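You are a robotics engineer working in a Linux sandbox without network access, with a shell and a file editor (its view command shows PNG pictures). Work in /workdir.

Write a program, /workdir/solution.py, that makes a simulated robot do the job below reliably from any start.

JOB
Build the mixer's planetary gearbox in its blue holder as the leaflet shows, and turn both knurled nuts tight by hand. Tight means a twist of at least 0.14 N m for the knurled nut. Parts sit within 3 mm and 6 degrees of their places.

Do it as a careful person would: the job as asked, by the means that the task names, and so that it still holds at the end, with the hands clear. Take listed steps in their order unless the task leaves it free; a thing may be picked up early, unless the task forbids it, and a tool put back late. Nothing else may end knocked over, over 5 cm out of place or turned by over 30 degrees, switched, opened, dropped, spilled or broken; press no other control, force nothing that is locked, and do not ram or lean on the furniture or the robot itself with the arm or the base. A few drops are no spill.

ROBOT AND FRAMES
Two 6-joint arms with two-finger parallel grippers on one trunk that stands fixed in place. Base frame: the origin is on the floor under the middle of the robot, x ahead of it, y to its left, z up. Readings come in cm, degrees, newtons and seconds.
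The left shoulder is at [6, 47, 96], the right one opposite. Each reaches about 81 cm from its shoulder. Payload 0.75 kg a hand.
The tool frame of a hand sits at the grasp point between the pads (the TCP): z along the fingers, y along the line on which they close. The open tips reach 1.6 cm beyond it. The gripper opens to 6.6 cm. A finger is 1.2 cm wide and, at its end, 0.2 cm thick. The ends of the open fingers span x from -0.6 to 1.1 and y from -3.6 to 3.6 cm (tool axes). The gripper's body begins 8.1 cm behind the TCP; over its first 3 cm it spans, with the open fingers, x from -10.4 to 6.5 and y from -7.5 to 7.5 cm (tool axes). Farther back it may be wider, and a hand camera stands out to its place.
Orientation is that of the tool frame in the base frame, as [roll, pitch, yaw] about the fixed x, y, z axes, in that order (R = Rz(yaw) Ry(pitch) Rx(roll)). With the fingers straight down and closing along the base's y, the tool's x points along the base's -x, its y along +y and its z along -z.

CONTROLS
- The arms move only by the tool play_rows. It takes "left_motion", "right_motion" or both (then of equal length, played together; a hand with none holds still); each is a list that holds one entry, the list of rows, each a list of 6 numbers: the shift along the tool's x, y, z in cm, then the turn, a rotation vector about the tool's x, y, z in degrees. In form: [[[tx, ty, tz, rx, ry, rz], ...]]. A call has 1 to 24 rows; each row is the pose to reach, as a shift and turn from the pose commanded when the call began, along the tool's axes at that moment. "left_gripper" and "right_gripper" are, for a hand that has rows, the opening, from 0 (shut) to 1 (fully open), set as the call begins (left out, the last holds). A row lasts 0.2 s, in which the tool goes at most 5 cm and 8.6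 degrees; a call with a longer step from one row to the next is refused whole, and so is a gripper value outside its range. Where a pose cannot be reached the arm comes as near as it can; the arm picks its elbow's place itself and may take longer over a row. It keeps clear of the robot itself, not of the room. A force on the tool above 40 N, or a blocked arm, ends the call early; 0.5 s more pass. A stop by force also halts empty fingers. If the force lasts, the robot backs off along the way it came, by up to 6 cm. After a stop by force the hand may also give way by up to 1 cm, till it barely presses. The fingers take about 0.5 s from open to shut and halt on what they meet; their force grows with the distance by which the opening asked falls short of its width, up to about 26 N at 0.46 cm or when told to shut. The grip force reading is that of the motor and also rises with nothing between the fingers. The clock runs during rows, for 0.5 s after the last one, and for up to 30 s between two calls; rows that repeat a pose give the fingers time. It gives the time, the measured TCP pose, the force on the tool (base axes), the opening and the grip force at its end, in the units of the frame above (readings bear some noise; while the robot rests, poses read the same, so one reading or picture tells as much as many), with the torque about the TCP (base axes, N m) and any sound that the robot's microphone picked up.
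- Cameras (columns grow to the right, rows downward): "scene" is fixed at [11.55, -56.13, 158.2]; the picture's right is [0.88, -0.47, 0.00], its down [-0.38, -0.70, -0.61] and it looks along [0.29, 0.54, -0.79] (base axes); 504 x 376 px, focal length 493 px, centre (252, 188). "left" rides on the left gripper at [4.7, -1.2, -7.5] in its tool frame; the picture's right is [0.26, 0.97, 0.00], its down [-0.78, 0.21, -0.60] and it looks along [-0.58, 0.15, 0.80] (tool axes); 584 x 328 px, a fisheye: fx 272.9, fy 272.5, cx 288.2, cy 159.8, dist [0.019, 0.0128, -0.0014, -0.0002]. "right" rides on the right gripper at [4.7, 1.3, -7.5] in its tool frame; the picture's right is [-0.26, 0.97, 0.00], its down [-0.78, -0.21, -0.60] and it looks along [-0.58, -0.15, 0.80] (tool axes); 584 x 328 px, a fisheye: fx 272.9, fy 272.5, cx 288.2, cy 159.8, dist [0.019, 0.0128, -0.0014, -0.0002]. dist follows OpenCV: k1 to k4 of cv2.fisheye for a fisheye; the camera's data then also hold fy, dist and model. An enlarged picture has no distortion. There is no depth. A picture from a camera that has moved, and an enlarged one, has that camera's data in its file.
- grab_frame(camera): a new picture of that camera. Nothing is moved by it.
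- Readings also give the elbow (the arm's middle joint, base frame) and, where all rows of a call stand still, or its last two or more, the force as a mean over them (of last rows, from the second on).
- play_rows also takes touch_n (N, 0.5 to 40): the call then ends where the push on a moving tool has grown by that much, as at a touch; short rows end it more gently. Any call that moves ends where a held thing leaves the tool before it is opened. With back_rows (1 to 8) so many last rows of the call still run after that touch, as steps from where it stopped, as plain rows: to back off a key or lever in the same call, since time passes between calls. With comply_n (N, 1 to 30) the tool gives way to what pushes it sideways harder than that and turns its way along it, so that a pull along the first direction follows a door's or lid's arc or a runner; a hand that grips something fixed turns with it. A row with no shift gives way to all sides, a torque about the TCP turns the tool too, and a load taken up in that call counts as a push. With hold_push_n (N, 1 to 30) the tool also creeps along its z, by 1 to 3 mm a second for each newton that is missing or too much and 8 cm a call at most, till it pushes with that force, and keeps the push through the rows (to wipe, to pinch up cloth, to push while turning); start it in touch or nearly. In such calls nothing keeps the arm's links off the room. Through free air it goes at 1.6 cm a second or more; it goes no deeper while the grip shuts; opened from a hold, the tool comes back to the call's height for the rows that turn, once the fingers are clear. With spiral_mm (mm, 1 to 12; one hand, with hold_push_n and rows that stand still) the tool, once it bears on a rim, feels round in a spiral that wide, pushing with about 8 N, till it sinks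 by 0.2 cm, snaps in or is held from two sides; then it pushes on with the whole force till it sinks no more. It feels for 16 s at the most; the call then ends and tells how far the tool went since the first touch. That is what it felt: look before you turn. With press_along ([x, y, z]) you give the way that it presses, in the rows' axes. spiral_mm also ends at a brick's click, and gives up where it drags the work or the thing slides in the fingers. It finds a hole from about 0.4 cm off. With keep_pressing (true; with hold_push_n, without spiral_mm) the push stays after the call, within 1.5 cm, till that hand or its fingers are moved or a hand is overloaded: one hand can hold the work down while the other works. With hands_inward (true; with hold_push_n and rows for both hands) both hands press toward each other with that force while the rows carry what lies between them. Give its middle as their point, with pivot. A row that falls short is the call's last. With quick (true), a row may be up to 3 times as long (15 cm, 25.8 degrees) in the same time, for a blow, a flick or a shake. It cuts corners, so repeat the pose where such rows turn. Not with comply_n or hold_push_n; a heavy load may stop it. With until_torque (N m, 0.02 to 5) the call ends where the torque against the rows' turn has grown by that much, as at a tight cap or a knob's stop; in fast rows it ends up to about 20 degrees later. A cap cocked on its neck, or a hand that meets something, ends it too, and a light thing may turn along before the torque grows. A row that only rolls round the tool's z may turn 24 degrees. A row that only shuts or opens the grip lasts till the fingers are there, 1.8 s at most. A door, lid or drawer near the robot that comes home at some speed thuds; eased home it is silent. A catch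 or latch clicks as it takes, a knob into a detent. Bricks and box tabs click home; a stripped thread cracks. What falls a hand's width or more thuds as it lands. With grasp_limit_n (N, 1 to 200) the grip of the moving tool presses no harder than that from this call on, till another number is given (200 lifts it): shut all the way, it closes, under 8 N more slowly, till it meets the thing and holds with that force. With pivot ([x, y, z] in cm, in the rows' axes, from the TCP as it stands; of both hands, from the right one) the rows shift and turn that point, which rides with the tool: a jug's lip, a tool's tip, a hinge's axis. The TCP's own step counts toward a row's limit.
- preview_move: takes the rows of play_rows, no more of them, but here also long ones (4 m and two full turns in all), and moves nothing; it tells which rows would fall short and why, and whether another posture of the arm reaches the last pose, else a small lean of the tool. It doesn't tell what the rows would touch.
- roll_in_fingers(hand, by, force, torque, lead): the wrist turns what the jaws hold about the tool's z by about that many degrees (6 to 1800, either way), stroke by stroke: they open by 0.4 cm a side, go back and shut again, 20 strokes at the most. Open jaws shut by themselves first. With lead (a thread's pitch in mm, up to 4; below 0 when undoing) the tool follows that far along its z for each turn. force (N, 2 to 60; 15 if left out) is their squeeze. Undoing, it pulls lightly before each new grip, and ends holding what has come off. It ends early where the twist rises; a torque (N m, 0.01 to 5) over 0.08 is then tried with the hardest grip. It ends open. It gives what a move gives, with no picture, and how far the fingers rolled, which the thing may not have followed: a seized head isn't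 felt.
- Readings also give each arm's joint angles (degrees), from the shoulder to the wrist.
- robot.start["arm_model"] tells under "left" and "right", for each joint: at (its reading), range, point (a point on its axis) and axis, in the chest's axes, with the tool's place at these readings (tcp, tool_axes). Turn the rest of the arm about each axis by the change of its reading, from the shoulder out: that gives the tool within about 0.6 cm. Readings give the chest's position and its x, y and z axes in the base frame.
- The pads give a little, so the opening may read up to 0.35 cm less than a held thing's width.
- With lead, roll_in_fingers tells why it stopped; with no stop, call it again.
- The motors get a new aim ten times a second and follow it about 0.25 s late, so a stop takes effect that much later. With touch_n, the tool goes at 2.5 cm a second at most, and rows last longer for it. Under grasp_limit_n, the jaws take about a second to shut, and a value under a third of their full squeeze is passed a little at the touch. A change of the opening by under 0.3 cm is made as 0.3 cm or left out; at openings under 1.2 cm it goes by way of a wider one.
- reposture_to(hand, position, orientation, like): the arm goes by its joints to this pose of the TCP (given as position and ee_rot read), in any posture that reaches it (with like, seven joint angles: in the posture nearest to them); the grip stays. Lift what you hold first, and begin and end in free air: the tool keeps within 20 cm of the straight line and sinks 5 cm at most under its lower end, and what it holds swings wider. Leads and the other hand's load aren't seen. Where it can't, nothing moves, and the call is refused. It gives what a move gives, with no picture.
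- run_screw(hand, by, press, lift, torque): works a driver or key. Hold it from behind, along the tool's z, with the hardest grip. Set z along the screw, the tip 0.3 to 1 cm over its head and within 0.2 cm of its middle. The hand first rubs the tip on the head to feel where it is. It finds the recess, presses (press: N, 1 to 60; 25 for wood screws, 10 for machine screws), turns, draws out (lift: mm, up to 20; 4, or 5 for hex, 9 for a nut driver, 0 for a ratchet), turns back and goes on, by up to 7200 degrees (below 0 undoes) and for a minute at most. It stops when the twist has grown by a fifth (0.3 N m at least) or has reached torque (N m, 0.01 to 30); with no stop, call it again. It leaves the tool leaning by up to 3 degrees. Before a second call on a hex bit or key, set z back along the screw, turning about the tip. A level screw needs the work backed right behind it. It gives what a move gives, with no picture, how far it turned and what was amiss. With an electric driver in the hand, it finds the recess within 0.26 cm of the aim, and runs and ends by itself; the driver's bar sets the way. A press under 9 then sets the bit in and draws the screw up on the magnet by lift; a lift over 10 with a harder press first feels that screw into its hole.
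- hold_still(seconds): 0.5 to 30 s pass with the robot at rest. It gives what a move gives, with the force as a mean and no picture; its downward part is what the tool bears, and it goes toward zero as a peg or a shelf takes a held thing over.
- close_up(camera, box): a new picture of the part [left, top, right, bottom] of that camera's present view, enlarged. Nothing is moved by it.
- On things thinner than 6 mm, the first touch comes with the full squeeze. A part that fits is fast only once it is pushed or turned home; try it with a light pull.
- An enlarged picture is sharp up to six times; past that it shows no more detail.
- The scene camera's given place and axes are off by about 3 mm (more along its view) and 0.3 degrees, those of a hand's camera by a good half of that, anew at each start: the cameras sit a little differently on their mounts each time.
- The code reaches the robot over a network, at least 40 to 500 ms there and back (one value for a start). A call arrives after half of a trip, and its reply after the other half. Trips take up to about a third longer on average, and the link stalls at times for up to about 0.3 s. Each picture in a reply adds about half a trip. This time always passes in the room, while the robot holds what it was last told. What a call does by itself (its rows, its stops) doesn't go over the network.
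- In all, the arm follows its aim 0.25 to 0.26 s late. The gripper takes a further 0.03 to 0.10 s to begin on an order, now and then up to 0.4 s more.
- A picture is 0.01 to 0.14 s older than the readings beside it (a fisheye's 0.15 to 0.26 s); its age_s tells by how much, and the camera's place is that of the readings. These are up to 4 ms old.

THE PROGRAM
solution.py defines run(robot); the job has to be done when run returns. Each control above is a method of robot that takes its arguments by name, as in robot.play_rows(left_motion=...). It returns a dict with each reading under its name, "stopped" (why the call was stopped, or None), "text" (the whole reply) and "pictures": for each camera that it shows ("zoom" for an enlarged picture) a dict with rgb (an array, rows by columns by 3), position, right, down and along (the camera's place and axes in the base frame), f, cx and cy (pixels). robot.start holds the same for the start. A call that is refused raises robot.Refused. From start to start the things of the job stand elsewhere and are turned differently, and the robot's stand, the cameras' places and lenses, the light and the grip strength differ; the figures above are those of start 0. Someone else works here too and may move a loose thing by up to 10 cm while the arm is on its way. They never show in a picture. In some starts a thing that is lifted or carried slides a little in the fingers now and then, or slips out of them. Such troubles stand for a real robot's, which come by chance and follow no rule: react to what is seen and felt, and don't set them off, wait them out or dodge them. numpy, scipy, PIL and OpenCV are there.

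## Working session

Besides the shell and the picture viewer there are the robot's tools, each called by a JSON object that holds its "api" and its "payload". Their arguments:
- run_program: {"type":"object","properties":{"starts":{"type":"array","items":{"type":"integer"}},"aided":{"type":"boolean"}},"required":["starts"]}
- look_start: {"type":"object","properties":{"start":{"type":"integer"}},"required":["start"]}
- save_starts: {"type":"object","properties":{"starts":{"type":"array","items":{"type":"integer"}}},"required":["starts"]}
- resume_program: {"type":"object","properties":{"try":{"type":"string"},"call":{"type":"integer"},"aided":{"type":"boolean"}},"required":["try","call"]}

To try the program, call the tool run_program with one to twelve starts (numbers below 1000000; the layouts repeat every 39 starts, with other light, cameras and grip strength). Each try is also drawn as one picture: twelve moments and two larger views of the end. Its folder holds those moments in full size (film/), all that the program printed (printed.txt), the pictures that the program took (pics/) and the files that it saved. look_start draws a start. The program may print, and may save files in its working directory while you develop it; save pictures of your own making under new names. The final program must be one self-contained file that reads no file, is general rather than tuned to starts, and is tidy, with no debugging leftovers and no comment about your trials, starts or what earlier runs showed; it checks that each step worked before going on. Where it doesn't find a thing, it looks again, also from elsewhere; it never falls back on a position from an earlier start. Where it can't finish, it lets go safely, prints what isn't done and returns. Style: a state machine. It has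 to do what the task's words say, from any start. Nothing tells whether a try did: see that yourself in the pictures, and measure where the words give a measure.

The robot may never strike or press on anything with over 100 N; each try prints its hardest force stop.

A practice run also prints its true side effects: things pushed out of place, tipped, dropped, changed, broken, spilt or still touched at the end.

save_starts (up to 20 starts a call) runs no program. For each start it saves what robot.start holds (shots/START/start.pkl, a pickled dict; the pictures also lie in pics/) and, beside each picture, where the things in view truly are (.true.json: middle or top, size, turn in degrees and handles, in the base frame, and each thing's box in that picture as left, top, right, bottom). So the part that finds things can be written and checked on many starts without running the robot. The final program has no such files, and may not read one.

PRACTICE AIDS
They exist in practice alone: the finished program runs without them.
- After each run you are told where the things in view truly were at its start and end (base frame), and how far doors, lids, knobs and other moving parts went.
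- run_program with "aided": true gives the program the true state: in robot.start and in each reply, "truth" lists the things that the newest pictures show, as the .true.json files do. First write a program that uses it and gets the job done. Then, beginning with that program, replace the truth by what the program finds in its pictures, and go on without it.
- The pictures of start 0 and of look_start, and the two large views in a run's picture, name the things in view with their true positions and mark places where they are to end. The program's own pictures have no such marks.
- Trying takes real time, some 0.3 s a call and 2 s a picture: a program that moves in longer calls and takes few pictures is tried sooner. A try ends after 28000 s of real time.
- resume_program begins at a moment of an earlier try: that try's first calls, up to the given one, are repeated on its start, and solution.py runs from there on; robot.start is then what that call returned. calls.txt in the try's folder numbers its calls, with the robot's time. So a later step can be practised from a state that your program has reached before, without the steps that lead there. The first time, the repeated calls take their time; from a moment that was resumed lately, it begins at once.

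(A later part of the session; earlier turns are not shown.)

View /workdir/v/a.png

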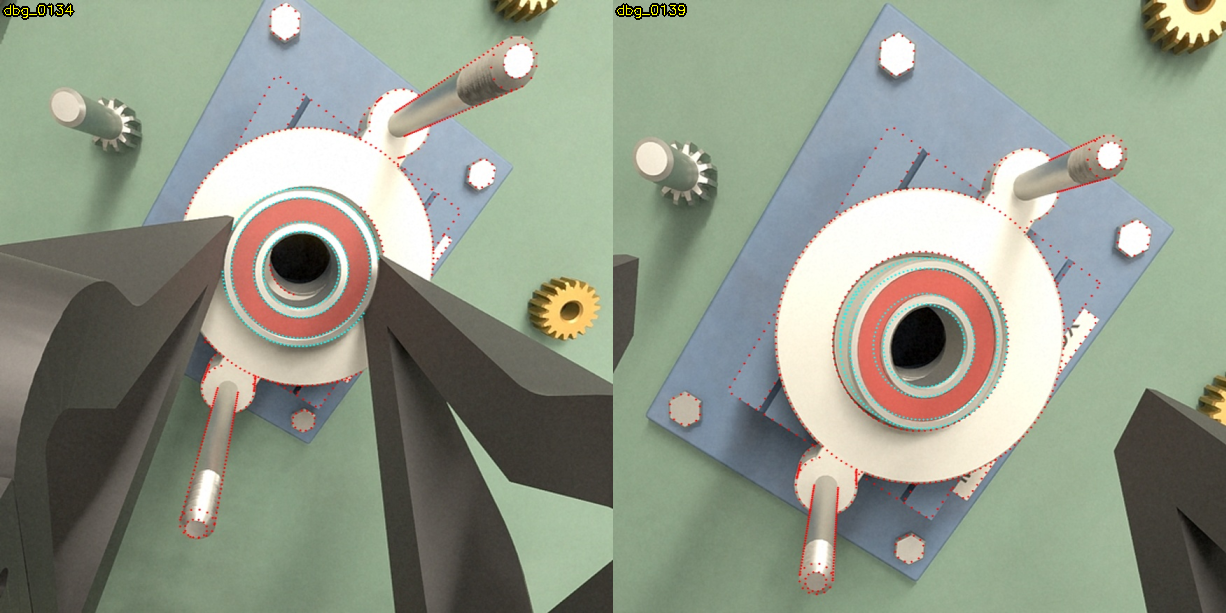

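```bash
cd /workdir; ls; wc -l src/*.py dev/*.py; cat mk; cat src/a_geom.py src/b_shape.py
```

```text
__pycache__
dev
mk
pics
runs
sheet
shots
solution.py
src
start0
tile.py
v
   97 src/a_geom.py
  138 src/b_shape.py
  198 src/c_view.py
  152 src/d_parts.py
  247 src/e_arm.py
  162 src/f_world.py
   47 src/g_see.py
  238 src/h_job.py
  154 dev/base.py
   22 dev/e1.py
   21 dev/e2.py
   23 dev/e3.py
   26 dev/e4.py
   54 dev/e5.py
   82 dev/harness.py
   54 dev/lib.py
   34 dev/off.py
   31 dev/t1.py
   49 dev/t2.py
 1829 total
#!/bin/sh
# mk [dev modules]   (R=run:call resumes from that checkpoint)
cd /workdir; (for f in src/*.py; do cat $f; printf '\n\n'; done; for f in "$@"; do cat dev/$f.py; done
if [ -n "$R" ]; then python3 - <<P
import glob,base64
r,c='$R'.split(':'); f=glob.glob('runs/%s*/state_%04d.pkl'%(r,int(c)))[0]
print('RESUME=%r'%base64.b64encode(open(f,'rb').read()))
P
fi) > solution.py; python3 -m py_compile solution.py
import enum
import functools
import itertools
import math
from dataclasses import dataclass, field

import cv2
import numpy as np
from scipy.optimize import least_squares, nnls
from scipy.spatial import ConvexHull
from scipy.spatial.transform import Rotation

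# ----------------------------------------------------------------------------------------------
# Frames. Lengths are in cm, angles in degrees, poses are 4 x 4 matrices.
# ----------------------------------------------------------------------------------------------

RAD = np.pi / 180
UP = np.array([0.0, 0.0, 1.0])


def turn(vector):
    return cv2.Rodrigues(np.asarray(vector, float) * RAD)[0]


def turn_of(matrix):
    return Rotation.from_matrix(matrix).as_rotvec(degrees=True)


def about_y(angle):
    cos, sin = math.cos(angle * RAD), math.sin(angle * RAD)
    return np.array([[cos, 0, sin], [0, 1, 0], [-sin, 0, cos]])


def about_z(angle):
    cos, sin = math.cos(angle * RAD), math.sin(angle * RAD)
    return np.array([[cos, -sin, 0], [sin, cos, 0], [0, 0, 1]])


def pose(position=(0, 0, 0), rotation=None, yaw=0.0):
    result = np.eye(4)
    result[:3, :3] = about_z(yaw) if rotation is None else rotation
    result[:3, 3] = position
    return result


def inverse(frame):
    return pose(-frame[:3, :3].T @ frame[:3, 3], frame[:3, :3].T)


def carry(frame, points):
    return np.asarray(points, float) @ frame[:3, :3].T + frame[:3, 3]


def nudge(step, pivot):
    """The motion that turns by step[3:] about the pivot and shifts by step[:3]."""
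    rotation = turn(step[3:])
    return pose(pivot - rotation @ pivot + step[:3], rotation)


def shifted(frame, shift):
    return pose(frame[:3, 3] + shift, frame[:3, :3])


def gap(target, frame):
    """Shift and turn, in base axes, that lead from a frame to the target."""
    return np.r_[target[:3, 3] - frame[:3, 3], turn_of(target[:3, :3] @ frame[:3, :3].T)]


def between(start, end, share):
    step = gap(end, start) * share
    return pose(start[:3, 3] + step[:3], turn(step[3:]) @ start[:3, :3])


def yaw_of(frame):
    return np.arctan2(frame[1, 0] - frame[0, 1], frame[0, 0] + frame[1, 1]) / RAD


def tilt_of(frame):
    return np.arccos(np.clip(frame[2, 2], -1, 1)) / RAD


def wrap(angle, period=360.0):
    return (angle + period / 2) % period - period / 2


def heading(angle):
    return np.stack([np.cos(angle * RAD), np.sin(angle * RAD), np.zeros_like(angle)], -1)


def length(vector):
    return np.linalg.norm(vector, axis=-1)


def unit(vector):
    return vector / (length(vector)[..., None] + 1e-12)


# ----------------------------------------------------------------------------------------------
# Shapes: edges to look for, and solids that hide them or stand in the way.
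# ----------------------------------------------------------------------------------------------


class Shape:
    def __init__(self, spacing=0.12):
        self.spacing = spacing
        self.points = np.zeros((0, 3))
        self.tangents = np.zeros((0, 3))
        self.barrels = []
        self.tubes = []
        self.hulls = []
        self.corners = []

    def add(self, points, tangents):
        self.points = np.vstack([self.points, points])
        self.tangents = np.vstack([self.tangents, np.broadcast_to(tangents, np.shape(points))])
        return self

    def line(self, start, end):
        start, end = np.array(start, float), np.array(end, float)
        count = max(1, round(length(end - start) / self.spacing))
        along = (np.arange(count)[:, None] + 0.5) / count
        return self.add(start + along * (end - start), unit(end - start))

    def outline(self, corners, z):
        for start, end in zip(corners, np.roll(corners, 1, axis=0)):
            self.line([*start[:2], z], [*end[:2], z])
        return self

    def circle(self, radius, z, at=(0, 0), angles=None):
        if angles is None:
            count = max(12, round(2 * np.pi * radius / self.spacing))
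            angles = (np.arange(count) + 0.5) * 360 / count
        return self.add(heading(angles) * radius + [*at, z], heading(angles + 90))

    def barrel(self, radius, low, high, at=(0, 0)):
        """The two sides of an upright cylinder, wherever it is seen from."""
        count = max(2, round((high - low) / self.spacing))
        heights = low + (np.arange(count) + 0.5) / count * (high - low)
        self.barrels.append((np.array([*at, 0.0]), radius, heights))
        return self

    def tube(self, radius, low, high, bore=0.0, at=(0, 0)):
        self.tubes.append((*at, radius, bore, low, high))
        return self

    def drum(self, radius, low, high, bore=0.0):
        self.tube(radius, low, high, bore).barrel(radius, low, high)
        return self.circle(radius, low).circle(radius, high)

    def pin(self, radius, low, high, at=(0, 0)):
        """An upright rod with a chamfered end."""
        self.tube(radius, low, high - 0.1, at=at).barrel(radius, low, high - 0.1, at)
        return self.circle(radius - 0.09, high, at).circle(radius, high - 0.1, at)

    def teeth(self, count, tip, root, z):
        for angle in np.arange(count) * 360 / count:
            out, side = heading(angle), heading(angle + 90)
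            self.add([out * tip + UP * z], side)
            for way in (-0.065, 0.065):
                self.add([out * (tip + root) / 2 + side * way + UP * z],
                         unit(out * (tip - root) - side * way))
        return self

    def hull(self, corners):
        self.corners.append(np.asarray(corners, float))
        self.hulls.append(np.unique(ConvexHull(corners).equations.round(6), axis=0))
        return self

    def box(self, xs, ys, zs):
        return self.hull(np.array(list(itertools.product(xs, ys, zs)), float))

    def skin(self):
        """Points spread over its solids."""
        points = []
        for x, y, radius, bore, low, high in self.tubes:
            for out in np.arange(radius, bore, -0.5):
                count = int(out * 16) + 4
                rim = heading(np.arange(count) * 360 / count) * out + (x, y, 0)
                levels = np.linspace(high, low, int((high - low) / 0.4) + 2)
                points += [rim + UP * z for z in levels[:None if out == radius else 1]]
        for corners in self.corners:
            for start, end in itertools.combinations(corners, 2):
                points.append(np.linspace(start, end, int(length(end - start) / 0.5) + 2))
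        return np.unique(np.vstack(points).round(3), axis=0)

    def edges(self, eye):
        """Edge points and their directions, for an eye given in the shape's frame."""
        points, tangents = [self.points], [self.tangents]
        for centre, radius, heights in self.barrels:
            towards = eye[:2] - centre[:2]
            if length(towards) > radius + 0.5:
                middle = np.arctan2(towards[1], towards[0]) / RAD
                half = np.arccos(radius / length(towards)) / RAD
                for side in (middle - half, middle + half):
                    points.append(centre + heading(side) * radius + heights[:, None] * UP)
                    tangents.append(np.tile(UP, (len(heights), 1)))
        return np.vstack(points), np.vstack(tangents)

    def hides(self, points, eye, grow):
        """Which points, in the shape's frame, lie behind its solids grown by so much."""
        rays = eye - points
        rays[np.abs(rays) < 1e-9] = 1e-9
        hidden = np.zeros(len(points), bool)
        for x, y, radius, bore, low, high in self.tubes:
            ends = (np.array([[low - grow], [high + grow]]) - points[:, 2]) / rays[:, 2]
            first, last = np.maximum(ends.min(0), 0), np.minimum(ends.max(0), 1)
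            start, slope = points[:, :2] - (x, y), rays[:, :2]
            nearest = np.clip(-(start * slope).sum(1) / (slope ** 2).sum(1), first, last)
            least, at_first, at_last = (
                length(start + slope * t[:, None]) for t in (nearest, first, last))
            hidden |= ((first < last) & (least < radius + grow)
                       & (np.maximum(at_first, at_last) > bore - grow * (bore > 0)))
        for planes in self.hulls:
            rate = rays @ planes[:, :3].T + 1e-12
            cross = (grow - planes[:, 3] - points @ planes[:, :3].T) / rate
            first = np.where(rate < 0, cross, 0).max(1, initial=0)
            last = np.where(rate > 0, cross, 1).min(1, initial=1)
            hidden |= first < last
        return hidden

    def distance(self, points):
        """About how far points, in the shape's frame, are from its solids."""
        nearest = np.full(len(points), 99.0)
        for x, y, radius, bore, low, high in self.tubes:
            out = length(points[:, :2] - (x, y))
            across = np.maximum(out - radius, bore - out) if bore else out - radius
            upright = np.maximum(low - points[:, 2], points[:, 2] - high)
            outside = np.hypot(np.maximum(across, 0), np.maximum(upright, 0))
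            nearest = np.minimum(nearest, outside + np.minimum(np.maximum(across, upright), 0))
        for planes in self.hulls:
            nearest = np.minimum(nearest, (points @ planes[:, :3].T + planes[:, 3]).max(1))
        return nearest
```

```bash
cd /workdir; cat src/c_view.py src/d_parts.py
```

```text
# ----------------------------------------------------------------------------------------------
# Pictures, and fitting shapes to their edges.
# ----------------------------------------------------------------------------------------------


def camera_frame(picture):
    axes = np.stack([picture["right"], picture["down"], picture["along"]], 1)
    return pose(picture["position"], Rotation.from_matrix(axes).as_matrix())


class View:
    """A picture with its lens and the camera's best known pose."""

    def __init__(self, picture, frame=None):
        self.rgb = np.asarray(picture["rgb"])
        self.frame = camera_frame(picture) if frame is None else frame
        self.focal = np.array([picture["f"], picture.get("fy", picture["f"])])
        self.centre = np.array([picture["cx"], picture["cy"]]) - 0.5
        self.fisheye = picture["dist"] if picture.get("model") == "fisheye" else None
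        self.size = np.array(self.rgb.shape[1::-1])
        self.blockers = []
        self.smooth = cv2.GaussianBlur(self.rgb.astype(np.float32), (0, 0), 0.8)

    @property
    def eye(self):
        return self.frame[:3, 3]

    def tint(self):
        """How much redder and bluer than the green bench each pixel is, and how much lighter."""
        red, green, blue = np.moveaxis(np.log(self.smooth + 8), 2, 0)
        tint = np.stack([red - green, blue - green, green], -1)
        greenish = (tint[..., 0] < -0.07) & (np.abs(tint[..., 1] + 0.19) < 0.12) & (green > 4.2)
        return tint - (np.median(tint[greenish], 0) if greenish.any() else (-0.17, -0.19, 5.1))

    def project(self, points):
        local = (np.asarray(points, float) - self.eye) @ self.frame[:3, :3]
        if self.fisheye is None:
            return local[..., :2] / np.maximum(local[..., 2:], 1e-3) * self.focal + self.centre
        out = length(local[..., :2])[..., None] + 1e-9
        angle = np.arctan2(out, local[..., 2:])
        bent = angle * np.polyval([*self.fisheye[::-1], 1], angle ** 2)
        return local[..., :2] / out * bent * self.focal + self.centre

    def rays(self, pixels):
        flat = (np.asarray(pixels, float) - self.centre) / self.focal
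        if self.fisheye is not None:
            bent = angle = length(flat)[..., None] + 1e-9
            for _ in range(6):
                angle = bent / np.polyval([*self.fisheye[::-1], 1], angle ** 2)
            flat = flat / bent * np.tan(np.minimum(angle, 1.5))
        return unit(np.concatenate([flat, np.ones_like(flat[..., :1])], -1)) @ self.frame[:3, :3].T

    def on_level(self, pixels, z):
        rays = self.rays(pixels)
        return self.eye + rays * ((z - self.eye[2]) / np.minimum(rays[..., 2:], -1e-3))

    def inside(self, pixels, margin=0):
        return ((pixels >= margin) & (pixels <= self.size - 1 - margin)).all(-1)

    def scale(self, point):
        """Pixels to the cm at a point."""
        across = unit(np.cross(point - self.eye, self.frame[:3, 1]))
        return length(self.project(point + 0.1 * across) - self.project(point)) * 10

    def sample(self, pixels, image=None):
        pixels = np.asarray(pixels, np.float32)
        return cv2.remap(self.smooth if image is None else image, pixels[..., 0], pixels[..., 1],
                         cv2.INTER_LINEAR, borderMode=cv2.BORDER_REPLICATE)

    def sees(self, points, others=()):
        """Which points are in the picture and behind nothing."""
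        seen = self.inside(self.project(points), 3)
        for shape, frame, grow in [*others, *self.blockers]:
            back = inverse(frame)
            seen[seen] = ~shape.hides(carry(back, points[seen]), carry(back, self.eye), grow)
        return seen

    def edges(self, bodies, others=()):
        """Points of the bodies' visible edges, their pixels, and the edges' normals there."""
        points, tangents = [], []
        for shape, frame in bodies:
            local, along = shape.edges(carry(inverse(frame), self.eye))
            points.append(carry(frame, local))
            tangents.append(along @ frame[:3, :3].T)
        points, tangents = np.vstack(points), np.vstack(tangents)
        seen = self.sees(points, [(*body, -0.012) for body in bodies] + list(others))
        seen &= np.abs((unit(points - self.eye) * tangents).sum(1)) < 0.97
        points, tangents = points[seen], tangents[seen]
        pixels = self.project(points)
        along = unit(self.project(points + 0.01 * tangents) - pixels)
        return points, pixels, along[:, ::-1] * (1, -1)

    def steps_across(self, pixels, normals, reach):
        """Where the colour steps along each normal within so many pixels, and how clearly."""
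        offsets = np.arange(-reach - 2.0, reach + 2.5)
        sideways = normals[:, ::-1] * (1, -1)
        middle = pixels[:, None] + normals[:, None] * offsets[:, None]
        left, centre, right = (self.sample(middle + k * sideways[:, None]) for k in (-1.5, 0, 1.5))
        profile = (left + centre + right) / 3
        slope = length(profile[:, 2:] - profile[:, :-2]) / 2
        drift = length(right - left)[:, 2:-2] / 3
        before, here, after = slope[:, :-2], slope[:, 1:-1], slope[:, 2:]
        peak = (here > before) & (here >= after) & self.inside(middle[:, 2:-2], 2)
        place = offsets[2:-2] + 0.5 * (before - after) / np.minimum(before - 2 * here + after, -1e-6)
        clarity = here ** 2 / (here ** 2 + 25 + 4 * drift ** 2)
        return np.where(peak, place, 0), np.where(peak, clarity, 0)

    def best_shift(self, bodies, reach, others=(), grain=0.06):
        """The shift in pixels, within reach (cm), that lays the bodies' edges on the picture's."""
        points, pixels, normals = self.edges(bodies, others)
        if len(points) < 8:
            return np.zeros(2), 0.0
        scale = self.scale(points.mean(0))
        shrink = max(1.0, grain * scale)
        span = int(np.ceil(reach * scale / shrink))
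        small = cv2.resize(cv2.GaussianBlur(self.smooth, (0, 0), 0.6 * shrink), None,
                           fx=1 / shrink, fy=1 / shrink, interpolation=cv2.INTER_LINEAR)
        across, down = (cv2.Sobel(small, cv2.CV_32F, 1 - k, k) / 8 for k in (0, 1))
        xx, yy, xy = (across ** 2).sum(2), (down ** 2).sum(2), (across * down).sum(2)
        field = np.stack([xx - yy, 2 * xy]) / (xx + yy + 20)
        field = np.pad(field, ((0, 0), (span + 1, span + 1), (span + 1, span + 1)))
        cells = np.round((pixels + 0.5) / shrink + 0.5).astype(int)
        cells = np.clip(cells, 0, np.array(small.shape[1::-1]) + 1)
        doubled = np.stack([normals[:, 0] ** 2 - normals[:, 1] ** 2, 2 * normals.prod(1)], 1)
        score = np.zeros((2 * span + 1,) * 2, np.float32)
        for (x, y), (a, b) in zip(cells, doubled.astype(np.float32)):
            window = field[:, y:y + 2 * span + 1, x:x + 2 * span + 1]
            score += a * window[0] + b * window[1]
        y, x = np.unravel_index(score.argmax(), score.shape)
        return (np.array([x, y]) - span) * shrink, float(score.max() / len(cells))


@dataclass
class Fit:
    motion: np.ndarray
    spread: np.ndarray
    match: float
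    count: int


def spread_of(shift, angle):
    """Covariance of a pose from its standard deviations of shift and of turn."""
    return np.diag(np.r_[np.broadcast_to(shift, 3), np.broadcast_to(angle, 3)] ** 2 + 1e-10)


def pixel_rates(view, points, pivot):
    """How the points' pixels follow a nudge about the pivot."""
    pixels = view.project(points)
    by_shift = np.stack([view.project(points + 0.01 * axis) - pixels for axis in np.eye(3)], 2) * 100
    by_turn = np.cross((points - pivot)[:, None], by_shift) * RAD
    return np.concatenate([by_shift, by_turn], 2)


def fit(views, bodies, pivot, spread, others=(), search=0.0, reach=0.2, grain=0.06):
    """Move the bodies as one, within the given spread, till their edges lie on the pictures'."""
    stiffness = np.linalg.inv(spread)
    step = np.zeros(6)

    def moved():
        return [(shape, nudge(step, pivot) @ frame) for shape, frame in bodies]

    if search:
        shift, _ = views[0].best_shift(bodies, search, others, grain)
        points = views[0].edges(bodies, others)[0]
        if len(points):
            rates = pixel_rates(views[0], points, pivot).reshape(-1, 6)
            weight = 10 / len(points)
            step = np.linalg.solve(weight * rates.T @ rates + stiffness,
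                                   weight * rates.T @ np.tile(shift, len(points)))
    information, matches = stiffness, np.zeros(0)
    for width in (reach, reach / 2, reach / 4):
        found = []
        for view in views:
            points, pixels, normals = view.edges(moved(), others)
            if len(points) >= 6:
                window = max(3, int(round(width * view.scale(points.mean(0)))))
                rates = np.einsum("nk,nkj->nj", normals, pixel_rates(view, points, pivot + step[:3]))
                found.append((rates, window, *view.steps_across(pixels, normals, window)))
        change = np.zeros(6)
        for share in (0.5, 0.5, 0.35, 0.35, 0.25, 0.25, 0.2):
            information, pull, matches = stiffness.copy(), -stiffness @ (step + change), [np.zeros(0)]
            for rates, window, places, clarity in found:
                blur = max(0.8, share * window)
                misses = places - (rates @ change)[:, None]
                likely = clarity * np.exp(-0.5 * (misses / blur) ** 2)
                likely /= likely.sum(1, keepdims=True) + 0.2
                trust = 1 / (4 * blur ** 2)
                information += trust * (rates.T * likely.sum(1)) @ rates
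                pull += trust * rates.T @ (likely * misses).sum(1)
                matches.append((clarity * (np.abs(misses) < 1.5)).max(1))
            change += np.linalg.solve(information, pull)
            matches = np.concatenate(matches)
        step = np.r_[step[:3] + change[:3], turn_of(turn(change[3:]) @ turn(step[3:]))]
    match = float(matches.mean()) if len(matches) else 0.0
    return Fit(nudge(step, pivot), np.linalg.inv(information), match, len(matches))


# ----------------------------------------------------------------------------------------------
# The holder and the parts. Each frame lies on the axis, at the bottom; ears lie along its y.
# ----------------------------------------------------------------------------------------------


def rectangle(x, y):
    return np.array([[x, y], [-x, y], [-x, -y], [x, -y]])


def holder_shape():
    shape = Shape(0.2).box((-4.2, 4.2), (-5.5, 5.5), (0, 0.6)).outline(rectangle(4.17, 5.46), 0.58)
    shape.outline(rectangle(2.65, 3.1), 3.6).outline(rectangle(2.65, 3.1), 0.6)
    shape.outline(rectangle(0.5, 2.8) - (3.45, 0), 0.65).circle(1.0, 2.36)
    for side in (-1, 1):
        shape.box((side * 1.9, side * 2.65), (-3.1, 3.1), (0, 3.6))
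        shape.box((-2.65, 2.65), (side * 2.35, side * 3.1), (0, 3.6))
        shape.line((side * 1.9, -3.1, 3.6), (side * 1.9, 3.1, 3.6))
        shape.line((-1.7, side * 2.35, 3.6), (1.7, side * 2.35, 3.6))
    for corner, bolt in zip(rectangle(2.65, 3.1), rectangle(3.4, 4.7)):
        shape.line((*corner, 0.6), (*corner, 3.6))
        shape.outline(heading(np.arange(6) * 60.0)[:, :2] * 0.425 + bolt, 0.9)
        shape.tube(0.37, 0, 0.9, at=bolt)
    return shape


def add_ears(shape, low, high, holes=True):
    for side, at in zip((-1, 1), STUDS):
        angles = np.arange(-135.0, 136, 15) + 90 * side
        shape.tube(0.62, low, high, 0.28 * holes, at).barrel(0.62, low, high, at)
        shape.circle(0.62, low, at, angles).circle(0.62, high, at, angles)
        shape.box((-0.35, 0.35), (side * 2.7, side * 3.1), (low, high))
        if holes:
            shape.circle(0.37, high, at)
    return shape


def housing_shape():
    shape = add_ears(Shape().drum(2.8, 1.4, 2.6, 1.62), 1.4, 2.6, holes=False)
    shape.tube(1.7, 0, 1.7, 0.82).circle(1.705, 2.6).circle(1.62, 1.7).circle(0.82, 1.7)
    for at in STUDS:
        shape.pin(0.245, 2.6, 7.52, at)
    return shape


def ring_shape(height):
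    return add_ears(Shape().drum(2.8, 0, height, 2.35), 0, height)


def cover_shape():
    shape = add_ears(Shape().drum(2.8, 0, 0.7, 0.55), 0, 0.7).drum(1.47, 0.7, 1.58, 1.12)
    return shape.circle(1.2, 1.58).circle(0.55, 0.88)


def carrier_shape(pins, low, high, top, foot):
    shape = Shape(0.1).drum(2.15, low, high).tube(foot, 0, low).barrel(foot, 0.1, low)
    for at in pin_places(pins):
        shape.pin(0.29, high, top, at)
    return shape.circle(foot - 0.03, 0.1)


def pin_places(count):
    return heading(np.arange(count) * 360 / count)[:, :2] * 1.5


def bearing_shape(radius, height, bore, seal):
    shape = Shape(0.08).drum(radius, 0, height, bore).circle(bore + 0.02, height)
    return shape.circle(seal[0], height).circle(seal[1], height)


def planet_shape(height):
    shape = Shape(0.06).tube(0.85, 0, height, 0.3).teeth(18, 0.96, 0.78, height)
    shape.circle(0.38, height).barrel(0.97, 0, height)
    return shape.circle(0.97, 0, angles=np.arange(18) * 20.0)


def pinion_shape():
    shape = Shape(0.08).tube(0.55, 0, 1.0).teeth(12, 0.68, 0.48, 1.0).barrel(0.66, 0, 1.0)
    return shape.circle(0.66, 0, angles=np.arange(12) * 30.0).pin(0.39, 1.0, 3.8)


def nut_shape():
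    shape = Shape(0.06).drum(1.0, 0.9, 1.9, 0.25).circle(0.31, 1.9)
    return shape.tube(0.59, 0, 0.9).barrel(0.59, 0, 0.9).circle(0.59, 0)


@dataclass(eq=False)
class Kind:
    name: str
    shape: Shape
    colour: str
    height: float
    width: float  # between the fingers
    grip: float  # how low the fingertips come, above its bottom
    period: float  # the turn after which it looks the same, 0 for any
    eared: bool = False
    reversible: bool = False
    slant: float = 0.0  # from how far off the vertical it is best watched


STUDS = np.array([[0, -3.42], [0, 3.42]])
HOLDER = holder_shape()
HOUSING = Kind("housing", housing_shape(), "steel", 7.5, 5.6, 1.6, 180, eared=True)
LARGE_BEARING = Kind("large bearing", bearing_shape(1.6, 0.9, 0.76, (0.97, 1.42)), "red",
                     0.9, 3.2, 0.42, 0, reversible=True)
OUTPUT_CARRIER = Kind("output carrier", carrier_shape(4, 4.31, 4.85, 6.0, 0.73), "steel",
                      6.0, 4.3, 4.0, 90)
STEEL_PLANET = Kind("steel planet", planet_shape(1.2), "steel", 1.2, 1.8, 0.55, 20, reversible=True)
TALL_RING = Kind("tall black ring gear", ring_shape(2.0), "black", 2.0, 5.6, 0.7, 180, True, True)
BLACK_CARRIER = Kind("black planet carrier", carrier_shape(3, 1.36, 1.77, 2.6, 0.66), "black",
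                     2.6, 4.3, 1.25, 120)
BRONZE_PLANET = Kind("bronze planet", planet_shape(0.9), "bronze", 0.9, 1.8, 0.3, 20, reversible=True)
SHORT_RING = Kind("short bronze ring gear", ring_shape(1.4), "bronze", 1.4, 5.6, 0.3, 180, True, True)
PINION = Kind("motor pinion", pinion_shape(), "steel", 3.8, 0.78, 1.9, 30)
COVER = Kind("end cover", cover_shape(), "steel", 1.58, 5.6, 0.15, 180, eared=True)
SMALL_BEARING = Kind("small bearing", bearing_shape(1.1, 0.7, 0.4, (0.58, 0.985)), "red",
                     0.7, 2.2, 0.2, 0, reversible=True)
NUT = Kind("knurled nut", nut_shape(), "bronze", 1.9, 2.0, 0.85, 0)


# ----------------------------------------------------------------------------------------------
# The gripper, in the tool's frame.
# ----------------------------------------------------------------------------------------------

FULL_OPENING = 6.6
PINCH = np.array([0.3, 0, 1.15])
FINGER = [(1.6, -0.25, 0.85, 0, 0.2), (-1, -1.15, 1.38, 0.22, 1.35),
          (-4.5, -2.8, 2.0, 0.48, 2.9), (-8.1, -3.2, 2.9, 0.6, 3.6)]


@functools.lru_cache(maxsize=None)
def fingers(opening):
    """Both fingers, from their sections: height, least and most x, inner and outer y."""
    shape = Shape(0.08)
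    for side in (-1, 1):
        sections = [np.array([(x, side * (opening / 2 + y), z) for x, y in
                              ((back, inner), (front, inner), (front, outer), (back, outer))])
                    for z, back, front, inner, outer in FINGER]
        for lower, upper in itertools.pairwise(sections):
            shape.hull(np.vstack([lower, upper]))
        tip, above = sections[:2]
        shape.line(tip[0], tip[1]).line(tip[1], tip[2]).line(tip[0], above[0]).line(tip[2], above[2])
    return shape


def palm_shape():
    shape = Shape().box((-3.6, 3.6), (-7.5, 7.5), (-12, -8.1)).box((2, 6.7), (-3.6, 3.6), (-12, -6.9))
    shape.hull([(x, y, z) for y in (-2.4, 2.4)
                for x, z in ((-3, -8.1), (-10.5, -9.4), (-12, -12), (-9, -15), (-3, -15))])
    return shape.box((-4, 4), (-4, 4), (-24, -12))


PALM = palm_shape()
```

```bash
cd /workdir; cat src/e_arm.py
```

```text
# ----------------------------------------------------------------------------------------------
# The arms.
# ----------------------------------------------------------------------------------------------

JOINTS = [0, 1, 3, 4, 5, 6]
SHOULDER = 1
PLAY = np.array([0.3, 1.7, 0.3, 0.3, 0.2, 0.4])  # how far a joint's aim turns back before it follows


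class Trouble(Exception):
    """A step did not go as planned."""


class Chain:
    """The angles of an arm's six joints against the pose of its tool."""

    def __init__(self, model, chest):
        at = np.array(model["at"])[JOINTS]
        _, self.shoulder, elbow, _, wrist, _ = np.array(model["point"])[JOINTS] + chest
        self.limits = np.array(model["range"])[JOINTS].T
        self.sense = np.sign(model["axis"][0][2])
        upper = elbow - self.shoulder
        self.upper, self.fore = length(upper), length(wrist - elbow)
        self.hand = length(model["tcp"] + chest - wrist)
        self.crook = math.atan2(upper @ heading(self.sense * at[0]), upper[2]) / RAD - at[1]

    def forward(self, angles):
        swing, shoulder, elbow, twist, bend, roll = angles
        base = about_z(self.sense * swing)
        fore = base @ about_y(shoulder + elbow)
        tool = fore @ about_z(self.sense * twist) @ about_y(bend) @ about_z(self.sense * roll)
        return pose(self.shoulder + self.upper * base @ about_y(shoulder + self.crook)[:, 2]
                    + self.fore * fore[:, 2] + self.hand * tool[:, 2], tool)

    def backward(self, tool):
        """The angles for a pose, with the elbow up and the wrist bent forward; None if too far."""
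        x, y, z = tool[:3, 3] - self.hand * tool[:3, 2] - self.shoulder
        span = math.hypot(x, y, z)
        if not 10 < span < self.upper + self.fore:
            return None
        swing = math.atan2(y, x) / RAD
        elbow = math.acos((span ** 2 - self.upper ** 2 - self.fore ** 2) / (2 * self.upper * self.fore))
        shoulder = math.atan2(math.hypot(x, y), z) - math.atan2(
            self.fore * math.sin(elbow), self.upper + self.fore * math.cos(elbow))
        wrist = (about_z(swing) @ about_y((shoulder + elbow) / RAD)).T @ tool[:3, :3]
        return np.array([self.sense * swing, shoulder / RAD - self.crook, elbow / RAD + self.crook,
                         self.sense * math.atan2(wrist[1, 2], wrist[0, 2]) / RAD,
                         math.acos(min(1.0, wrist[2, 2])) / RAD,
                         self.sense * math.atan2(wrist[2, 1], -wrist[2, 0]) / RAD])

    def nearest(self, tool, angles):
        """The angles for a pose that lies close to the one at the given angles."""
        for _ in range(4):
            rates = self.rates(angles)
            angles = angles + np.linalg.solve(rates.T @ rates + 1e-4 * np.eye(6),
                                              rates.T @ gap(tool, self.forward(angles)))
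        return angles

    def rates(self, angles):
        here = self.forward(angles)
        return np.stack([gap(self.forward(angles + step), here) for step in np.eye(6) / 100], 1) * 100


class Arm:
    """One arm. Its motors lag behind their aim and the tool lies off their readings; poses given
    to it and read from it are true ones, as well as the pictures have shown them."""

    def __init__(self, robot, name):
        self.robot, self.name = robot, name
        self.chain = Chain(robot.start["arm_model"][name], np.array(robot.start["chest position"]))
        self.note(robot.start)
        self.aim = self.chain.forward(self.angles)
        self.lens = View(robot.start["pictures"][name])
        self.given_mount = self.mount = inverse(self.aim) @ self.lens.frame
        self.offsets = np.zeros(6)
        self.correction = np.eye(4)
        self.lag = np.array([-0.1, -1.8, 0.3, 0.0, -0.5, -0.2])
        self.play = PLAY / 2
        self.asked = FULL_OPENING

    def note(self, reply):
        rotation = Rotation.from_euler("xyz", reply[self.name + "_ee_rot"], degrees=True)
        self.angles = self.chain.nearest(pose(reply[self.name + "_position"], rotation.as_matrix()),
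                                         np.array(reply[self.name + "_joint angles"])[JOINTS])
        self.opening = reply[self.name + "_opening"]
        self.force = np.array(reply[self.name + "_wrist_force"])
        self.torque = np.array(reply[self.name + "_wrist_torque"])

    @property
    def tool(self):
        return self.tool_at(self.angles)

    def tool_at(self, angles):
        return self.correction @ self.chain.forward(angles + self.offsets)

    def angles_for(self, tool):
        angles = self.chain.backward(inverse(self.correction) @ tool)
        return None if angles is None else angles - self.offsets

    def strain(self, tool):
        """How awkward a pose is for the arm: 0 at ease, 1 or more where it must not be sent."""
        angles = self.angles_for(tool)
        if angles is None:
            return 9.0
        low, high = self.chain.limits
        room = np.minimum(angles - low, high - angles).min()
        return max(0.0, (12 - room) / 8, (50 - angles[2]) / 24, (30 - angles[4]) / 18,
                   (abs(angles[3]) - 100) / 40)

    def send(self, aims, **options):
        """Send the motors' aim through these poses. Returns why it was stopped, if it was."""
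        for first in range(0, len(aims), 24):
            back = inverse(self.aim)
            rows = [[*(back @ aim)[:3, 3].tolist(), *turn_of((back @ aim)[:3, :3]).tolist()]
                    for aim in aims[first:first + 24]]
            reply = self.robot.play_rows(**{self.name + "_motion": [rows]}, **options)
            self.note(reply)
            self.aim = aims[first + len(rows) - 1]
            if reply["stopped"]:
                self.aim = self.chain.forward(self.angles)
                return reply["stopped"]
        return None

    @property
    def lead(self):
        return self.chain.nearest(self.aim, self.angles) - self.angles

    def drive(self, path, **options):
        """Run the joints' aim through these angles."""
        aims = [self.aim]
        for aim in map(self.chain.forward, path):
            start, way = aims[-1], gap(aim, aims[-1])
            count = int(max(length(way[:3]) / 4.8, length(way[3:]) / 8.3)) + 1
            aims += [between(start, aim, (k + 1) / count) for k in range(count)]
        stopped = self.send(aims[1:], **options)
        if stopped:
            self.play = PLAY / 2
            raise Trouble(stopped)

    def follow(self, path, **options):
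        """Run the joints through these angles, leading each by its usual lag in the way it goes."""
        aims, last = [], self.angles
        for angles in path:
            before = self.play
            self.play = np.where(np.abs(angles - last) > 0.015, PLAY * (angles > last), before)
            if abs(self.play - before)[SHOULDER] > 0.6:
                aims.append(last + self.lag + self.play)
            aims.append(angles + self.lag + self.play)
            last = angles
        self.drive(aims, **options)
        self.lag = self.lag + np.clip(last - self.angles, -0.6, 0.6) / 4

    def glide(self, path, pace=1.0, **options):
        """Follow a line of joint angles, easing in and out."""
        path = np.vstack([self.angles, path])
        tools = [self.chain.forward(angles) for angles in path]
        ways = np.array([gap(*pair) for pair in itertools.pairwise(tools)])
        marks = np.cumsum(np.r_[0, np.maximum(length(ways[:, :3]) / 3, length(ways[:, 3:]) / 7)])
        marks /= pace
        ease = min(marks[-1] / 2, 1.5)
        count = int(marks[-1] + 2 * ease) + 2
        speed = np.minimum(np.arange(count) + 0.7, np.arange(count)[::-1] + 0.3).clip(0, 2 * ease + 0.01)
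        times = np.cumsum(speed) / speed.sum() * marks[-1]
        self.follow(np.stack([np.interp(times, marks, joint) for joint in path.T], 1), **options)

    def line(self, start, end):
        """Joint angles along the straight line between two poses."""
        way = gap(end, start)
        count = int(max(length(way[:3]), length(way[3:]) / 3)) + 1
        path = [self.angles_for(between(start, end, (k + 1) / count)) for k in range(count)]
        if any(angles is None for angles in path):
            raise Trouble("out of reach")
        return path

    def slide(self, target, pace=0.6, **options):
        self.glide(self.line(self.tool, target), pace, **options)

    def miss(self, target, point):
        """Shift of a point of the tool, and turn, that are left to the target."""
        return np.r_[carry(target, point) - carry(self.tool, point), gap(target, self.tool)[3:]]

    def approach(self, miss, point):
        """One fine step. A joint that turns back gets lost in its play, so few of them do."""
        rates = self.chain.rates(self.angles + self.offsets)
        rates[:3] += np.cross(rates[3:].T * RAD, self.tool[:3, :3] @ point).T
        weights = np.array([50, 50, 12, 2, 2, 1])
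        gains = np.r_[0.65, 0.65, 0.85, [np.clip(length(miss[3:]) / 3, 0.4, 0.9)] * 3]
        rates = np.vstack([rates * weights[:, None], 1.5 * np.eye(6)])
        wanted = np.r_[miss * weights * gains, np.zeros(6)]
        ways, choices = np.where(self.play > PLAY / 2, 1, -1), []
        for signs in map(np.array, itertools.product((1, -1), repeat=6)):
            amounts, left = nnls(rates * signs, wanted)
            bother = (signs != ways) @ [2, 9 * (ways[SHOULDER] > 0), 3, 1, 2, 0.1]
            choices.append((left ** 2 + bother, amounts * signs))
        change = min(choices, key=lambda choice: choice[0])[1]
        lead = self.lead - 0.6 * PLAY * ways * (change * ways < -0.01)
        if change[SHOULDER] > 0.01:
            lead[SHOULDER] = max(self.lead[SHOULDER], self.lag[SHOULDER] + PLAY[SHOULDER] - 0.4)
        elif change[SHOULDER] < -0.01:
            lead[SHOULDER] = min(self.lead[SHOULDER], self.lag[SHOULDER] + 0.3)
        self.play = np.where(np.abs(change) > 0.01, PLAY * (change > 0), self.play)
        self.drive([self.angles + lead + share * change for share in (0.7, 1)])

    def settle(self, target, point=PINCH, within=0.08):
        """Bring a point of the tool to where it lies in the target pose."""
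        for _ in range(12):
            miss = self.miss(target, point)
            if length(miss[:2]) < within and -0.12 < miss[2] < 0.3 and length(miss[3:]) < 1.5:
                return True
            miss[2] = max(miss[2], -0.4)
            self.approach(miss, point)
        return False

    def relax(self):
        """Take all push off the joints."""
        self.play = PLAY / 2
        self.drive([self.angles + self.lag + self.play])

    def grip(self, opening, force=200):
        self.asked = float(np.clip(opening, 0, FULL_OPENING))
        return self.send([self.aim], grasp_limit_n=force,
                         **{self.name + "_gripper": self.asked / FULL_OPENING})

    def look(self, point, radius):
        """An enlarged picture of what lies round a point."""
        self.lens.frame = self.tool @ self.mount
        half = np.clip(radius * self.lens.scale(point), 49, self.lens.size[1] / 2)
        middle = np.clip(self.lens.project(point), half, self.lens.size - half)
        reply = self.robot.close_up(camera=self.name, box=[*(middle - half).tolist(),
                                                           *(middle + half).tolist()])
        return self.view_of(reply["pictures"]["zoom"])

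    def look_wide(self):
        return self.view_of(self.robot.grab_frame(camera=self.name)["pictures"][self.name])

    def correct(self, motion, view):
        """Take in that the world appeared in a view as if moved so."""
        back = inverse(motion)
        self.correction = back @ self.correction
        view.frame = back @ view.frame
        view.blockers = [(shape, back @ frame, grow) for shape, frame, grow in view.blockers]

    def view_of(self, picture):
        self.angles = self.chain.nearest(camera_frame(picture) @ inverse(self.given_mount), self.angles)
        view = View(picture, self.tool @ self.mount)
        view.blockers.append((fingers(round(self.opening, 1)), self.tool, 0.06))
        return view
```

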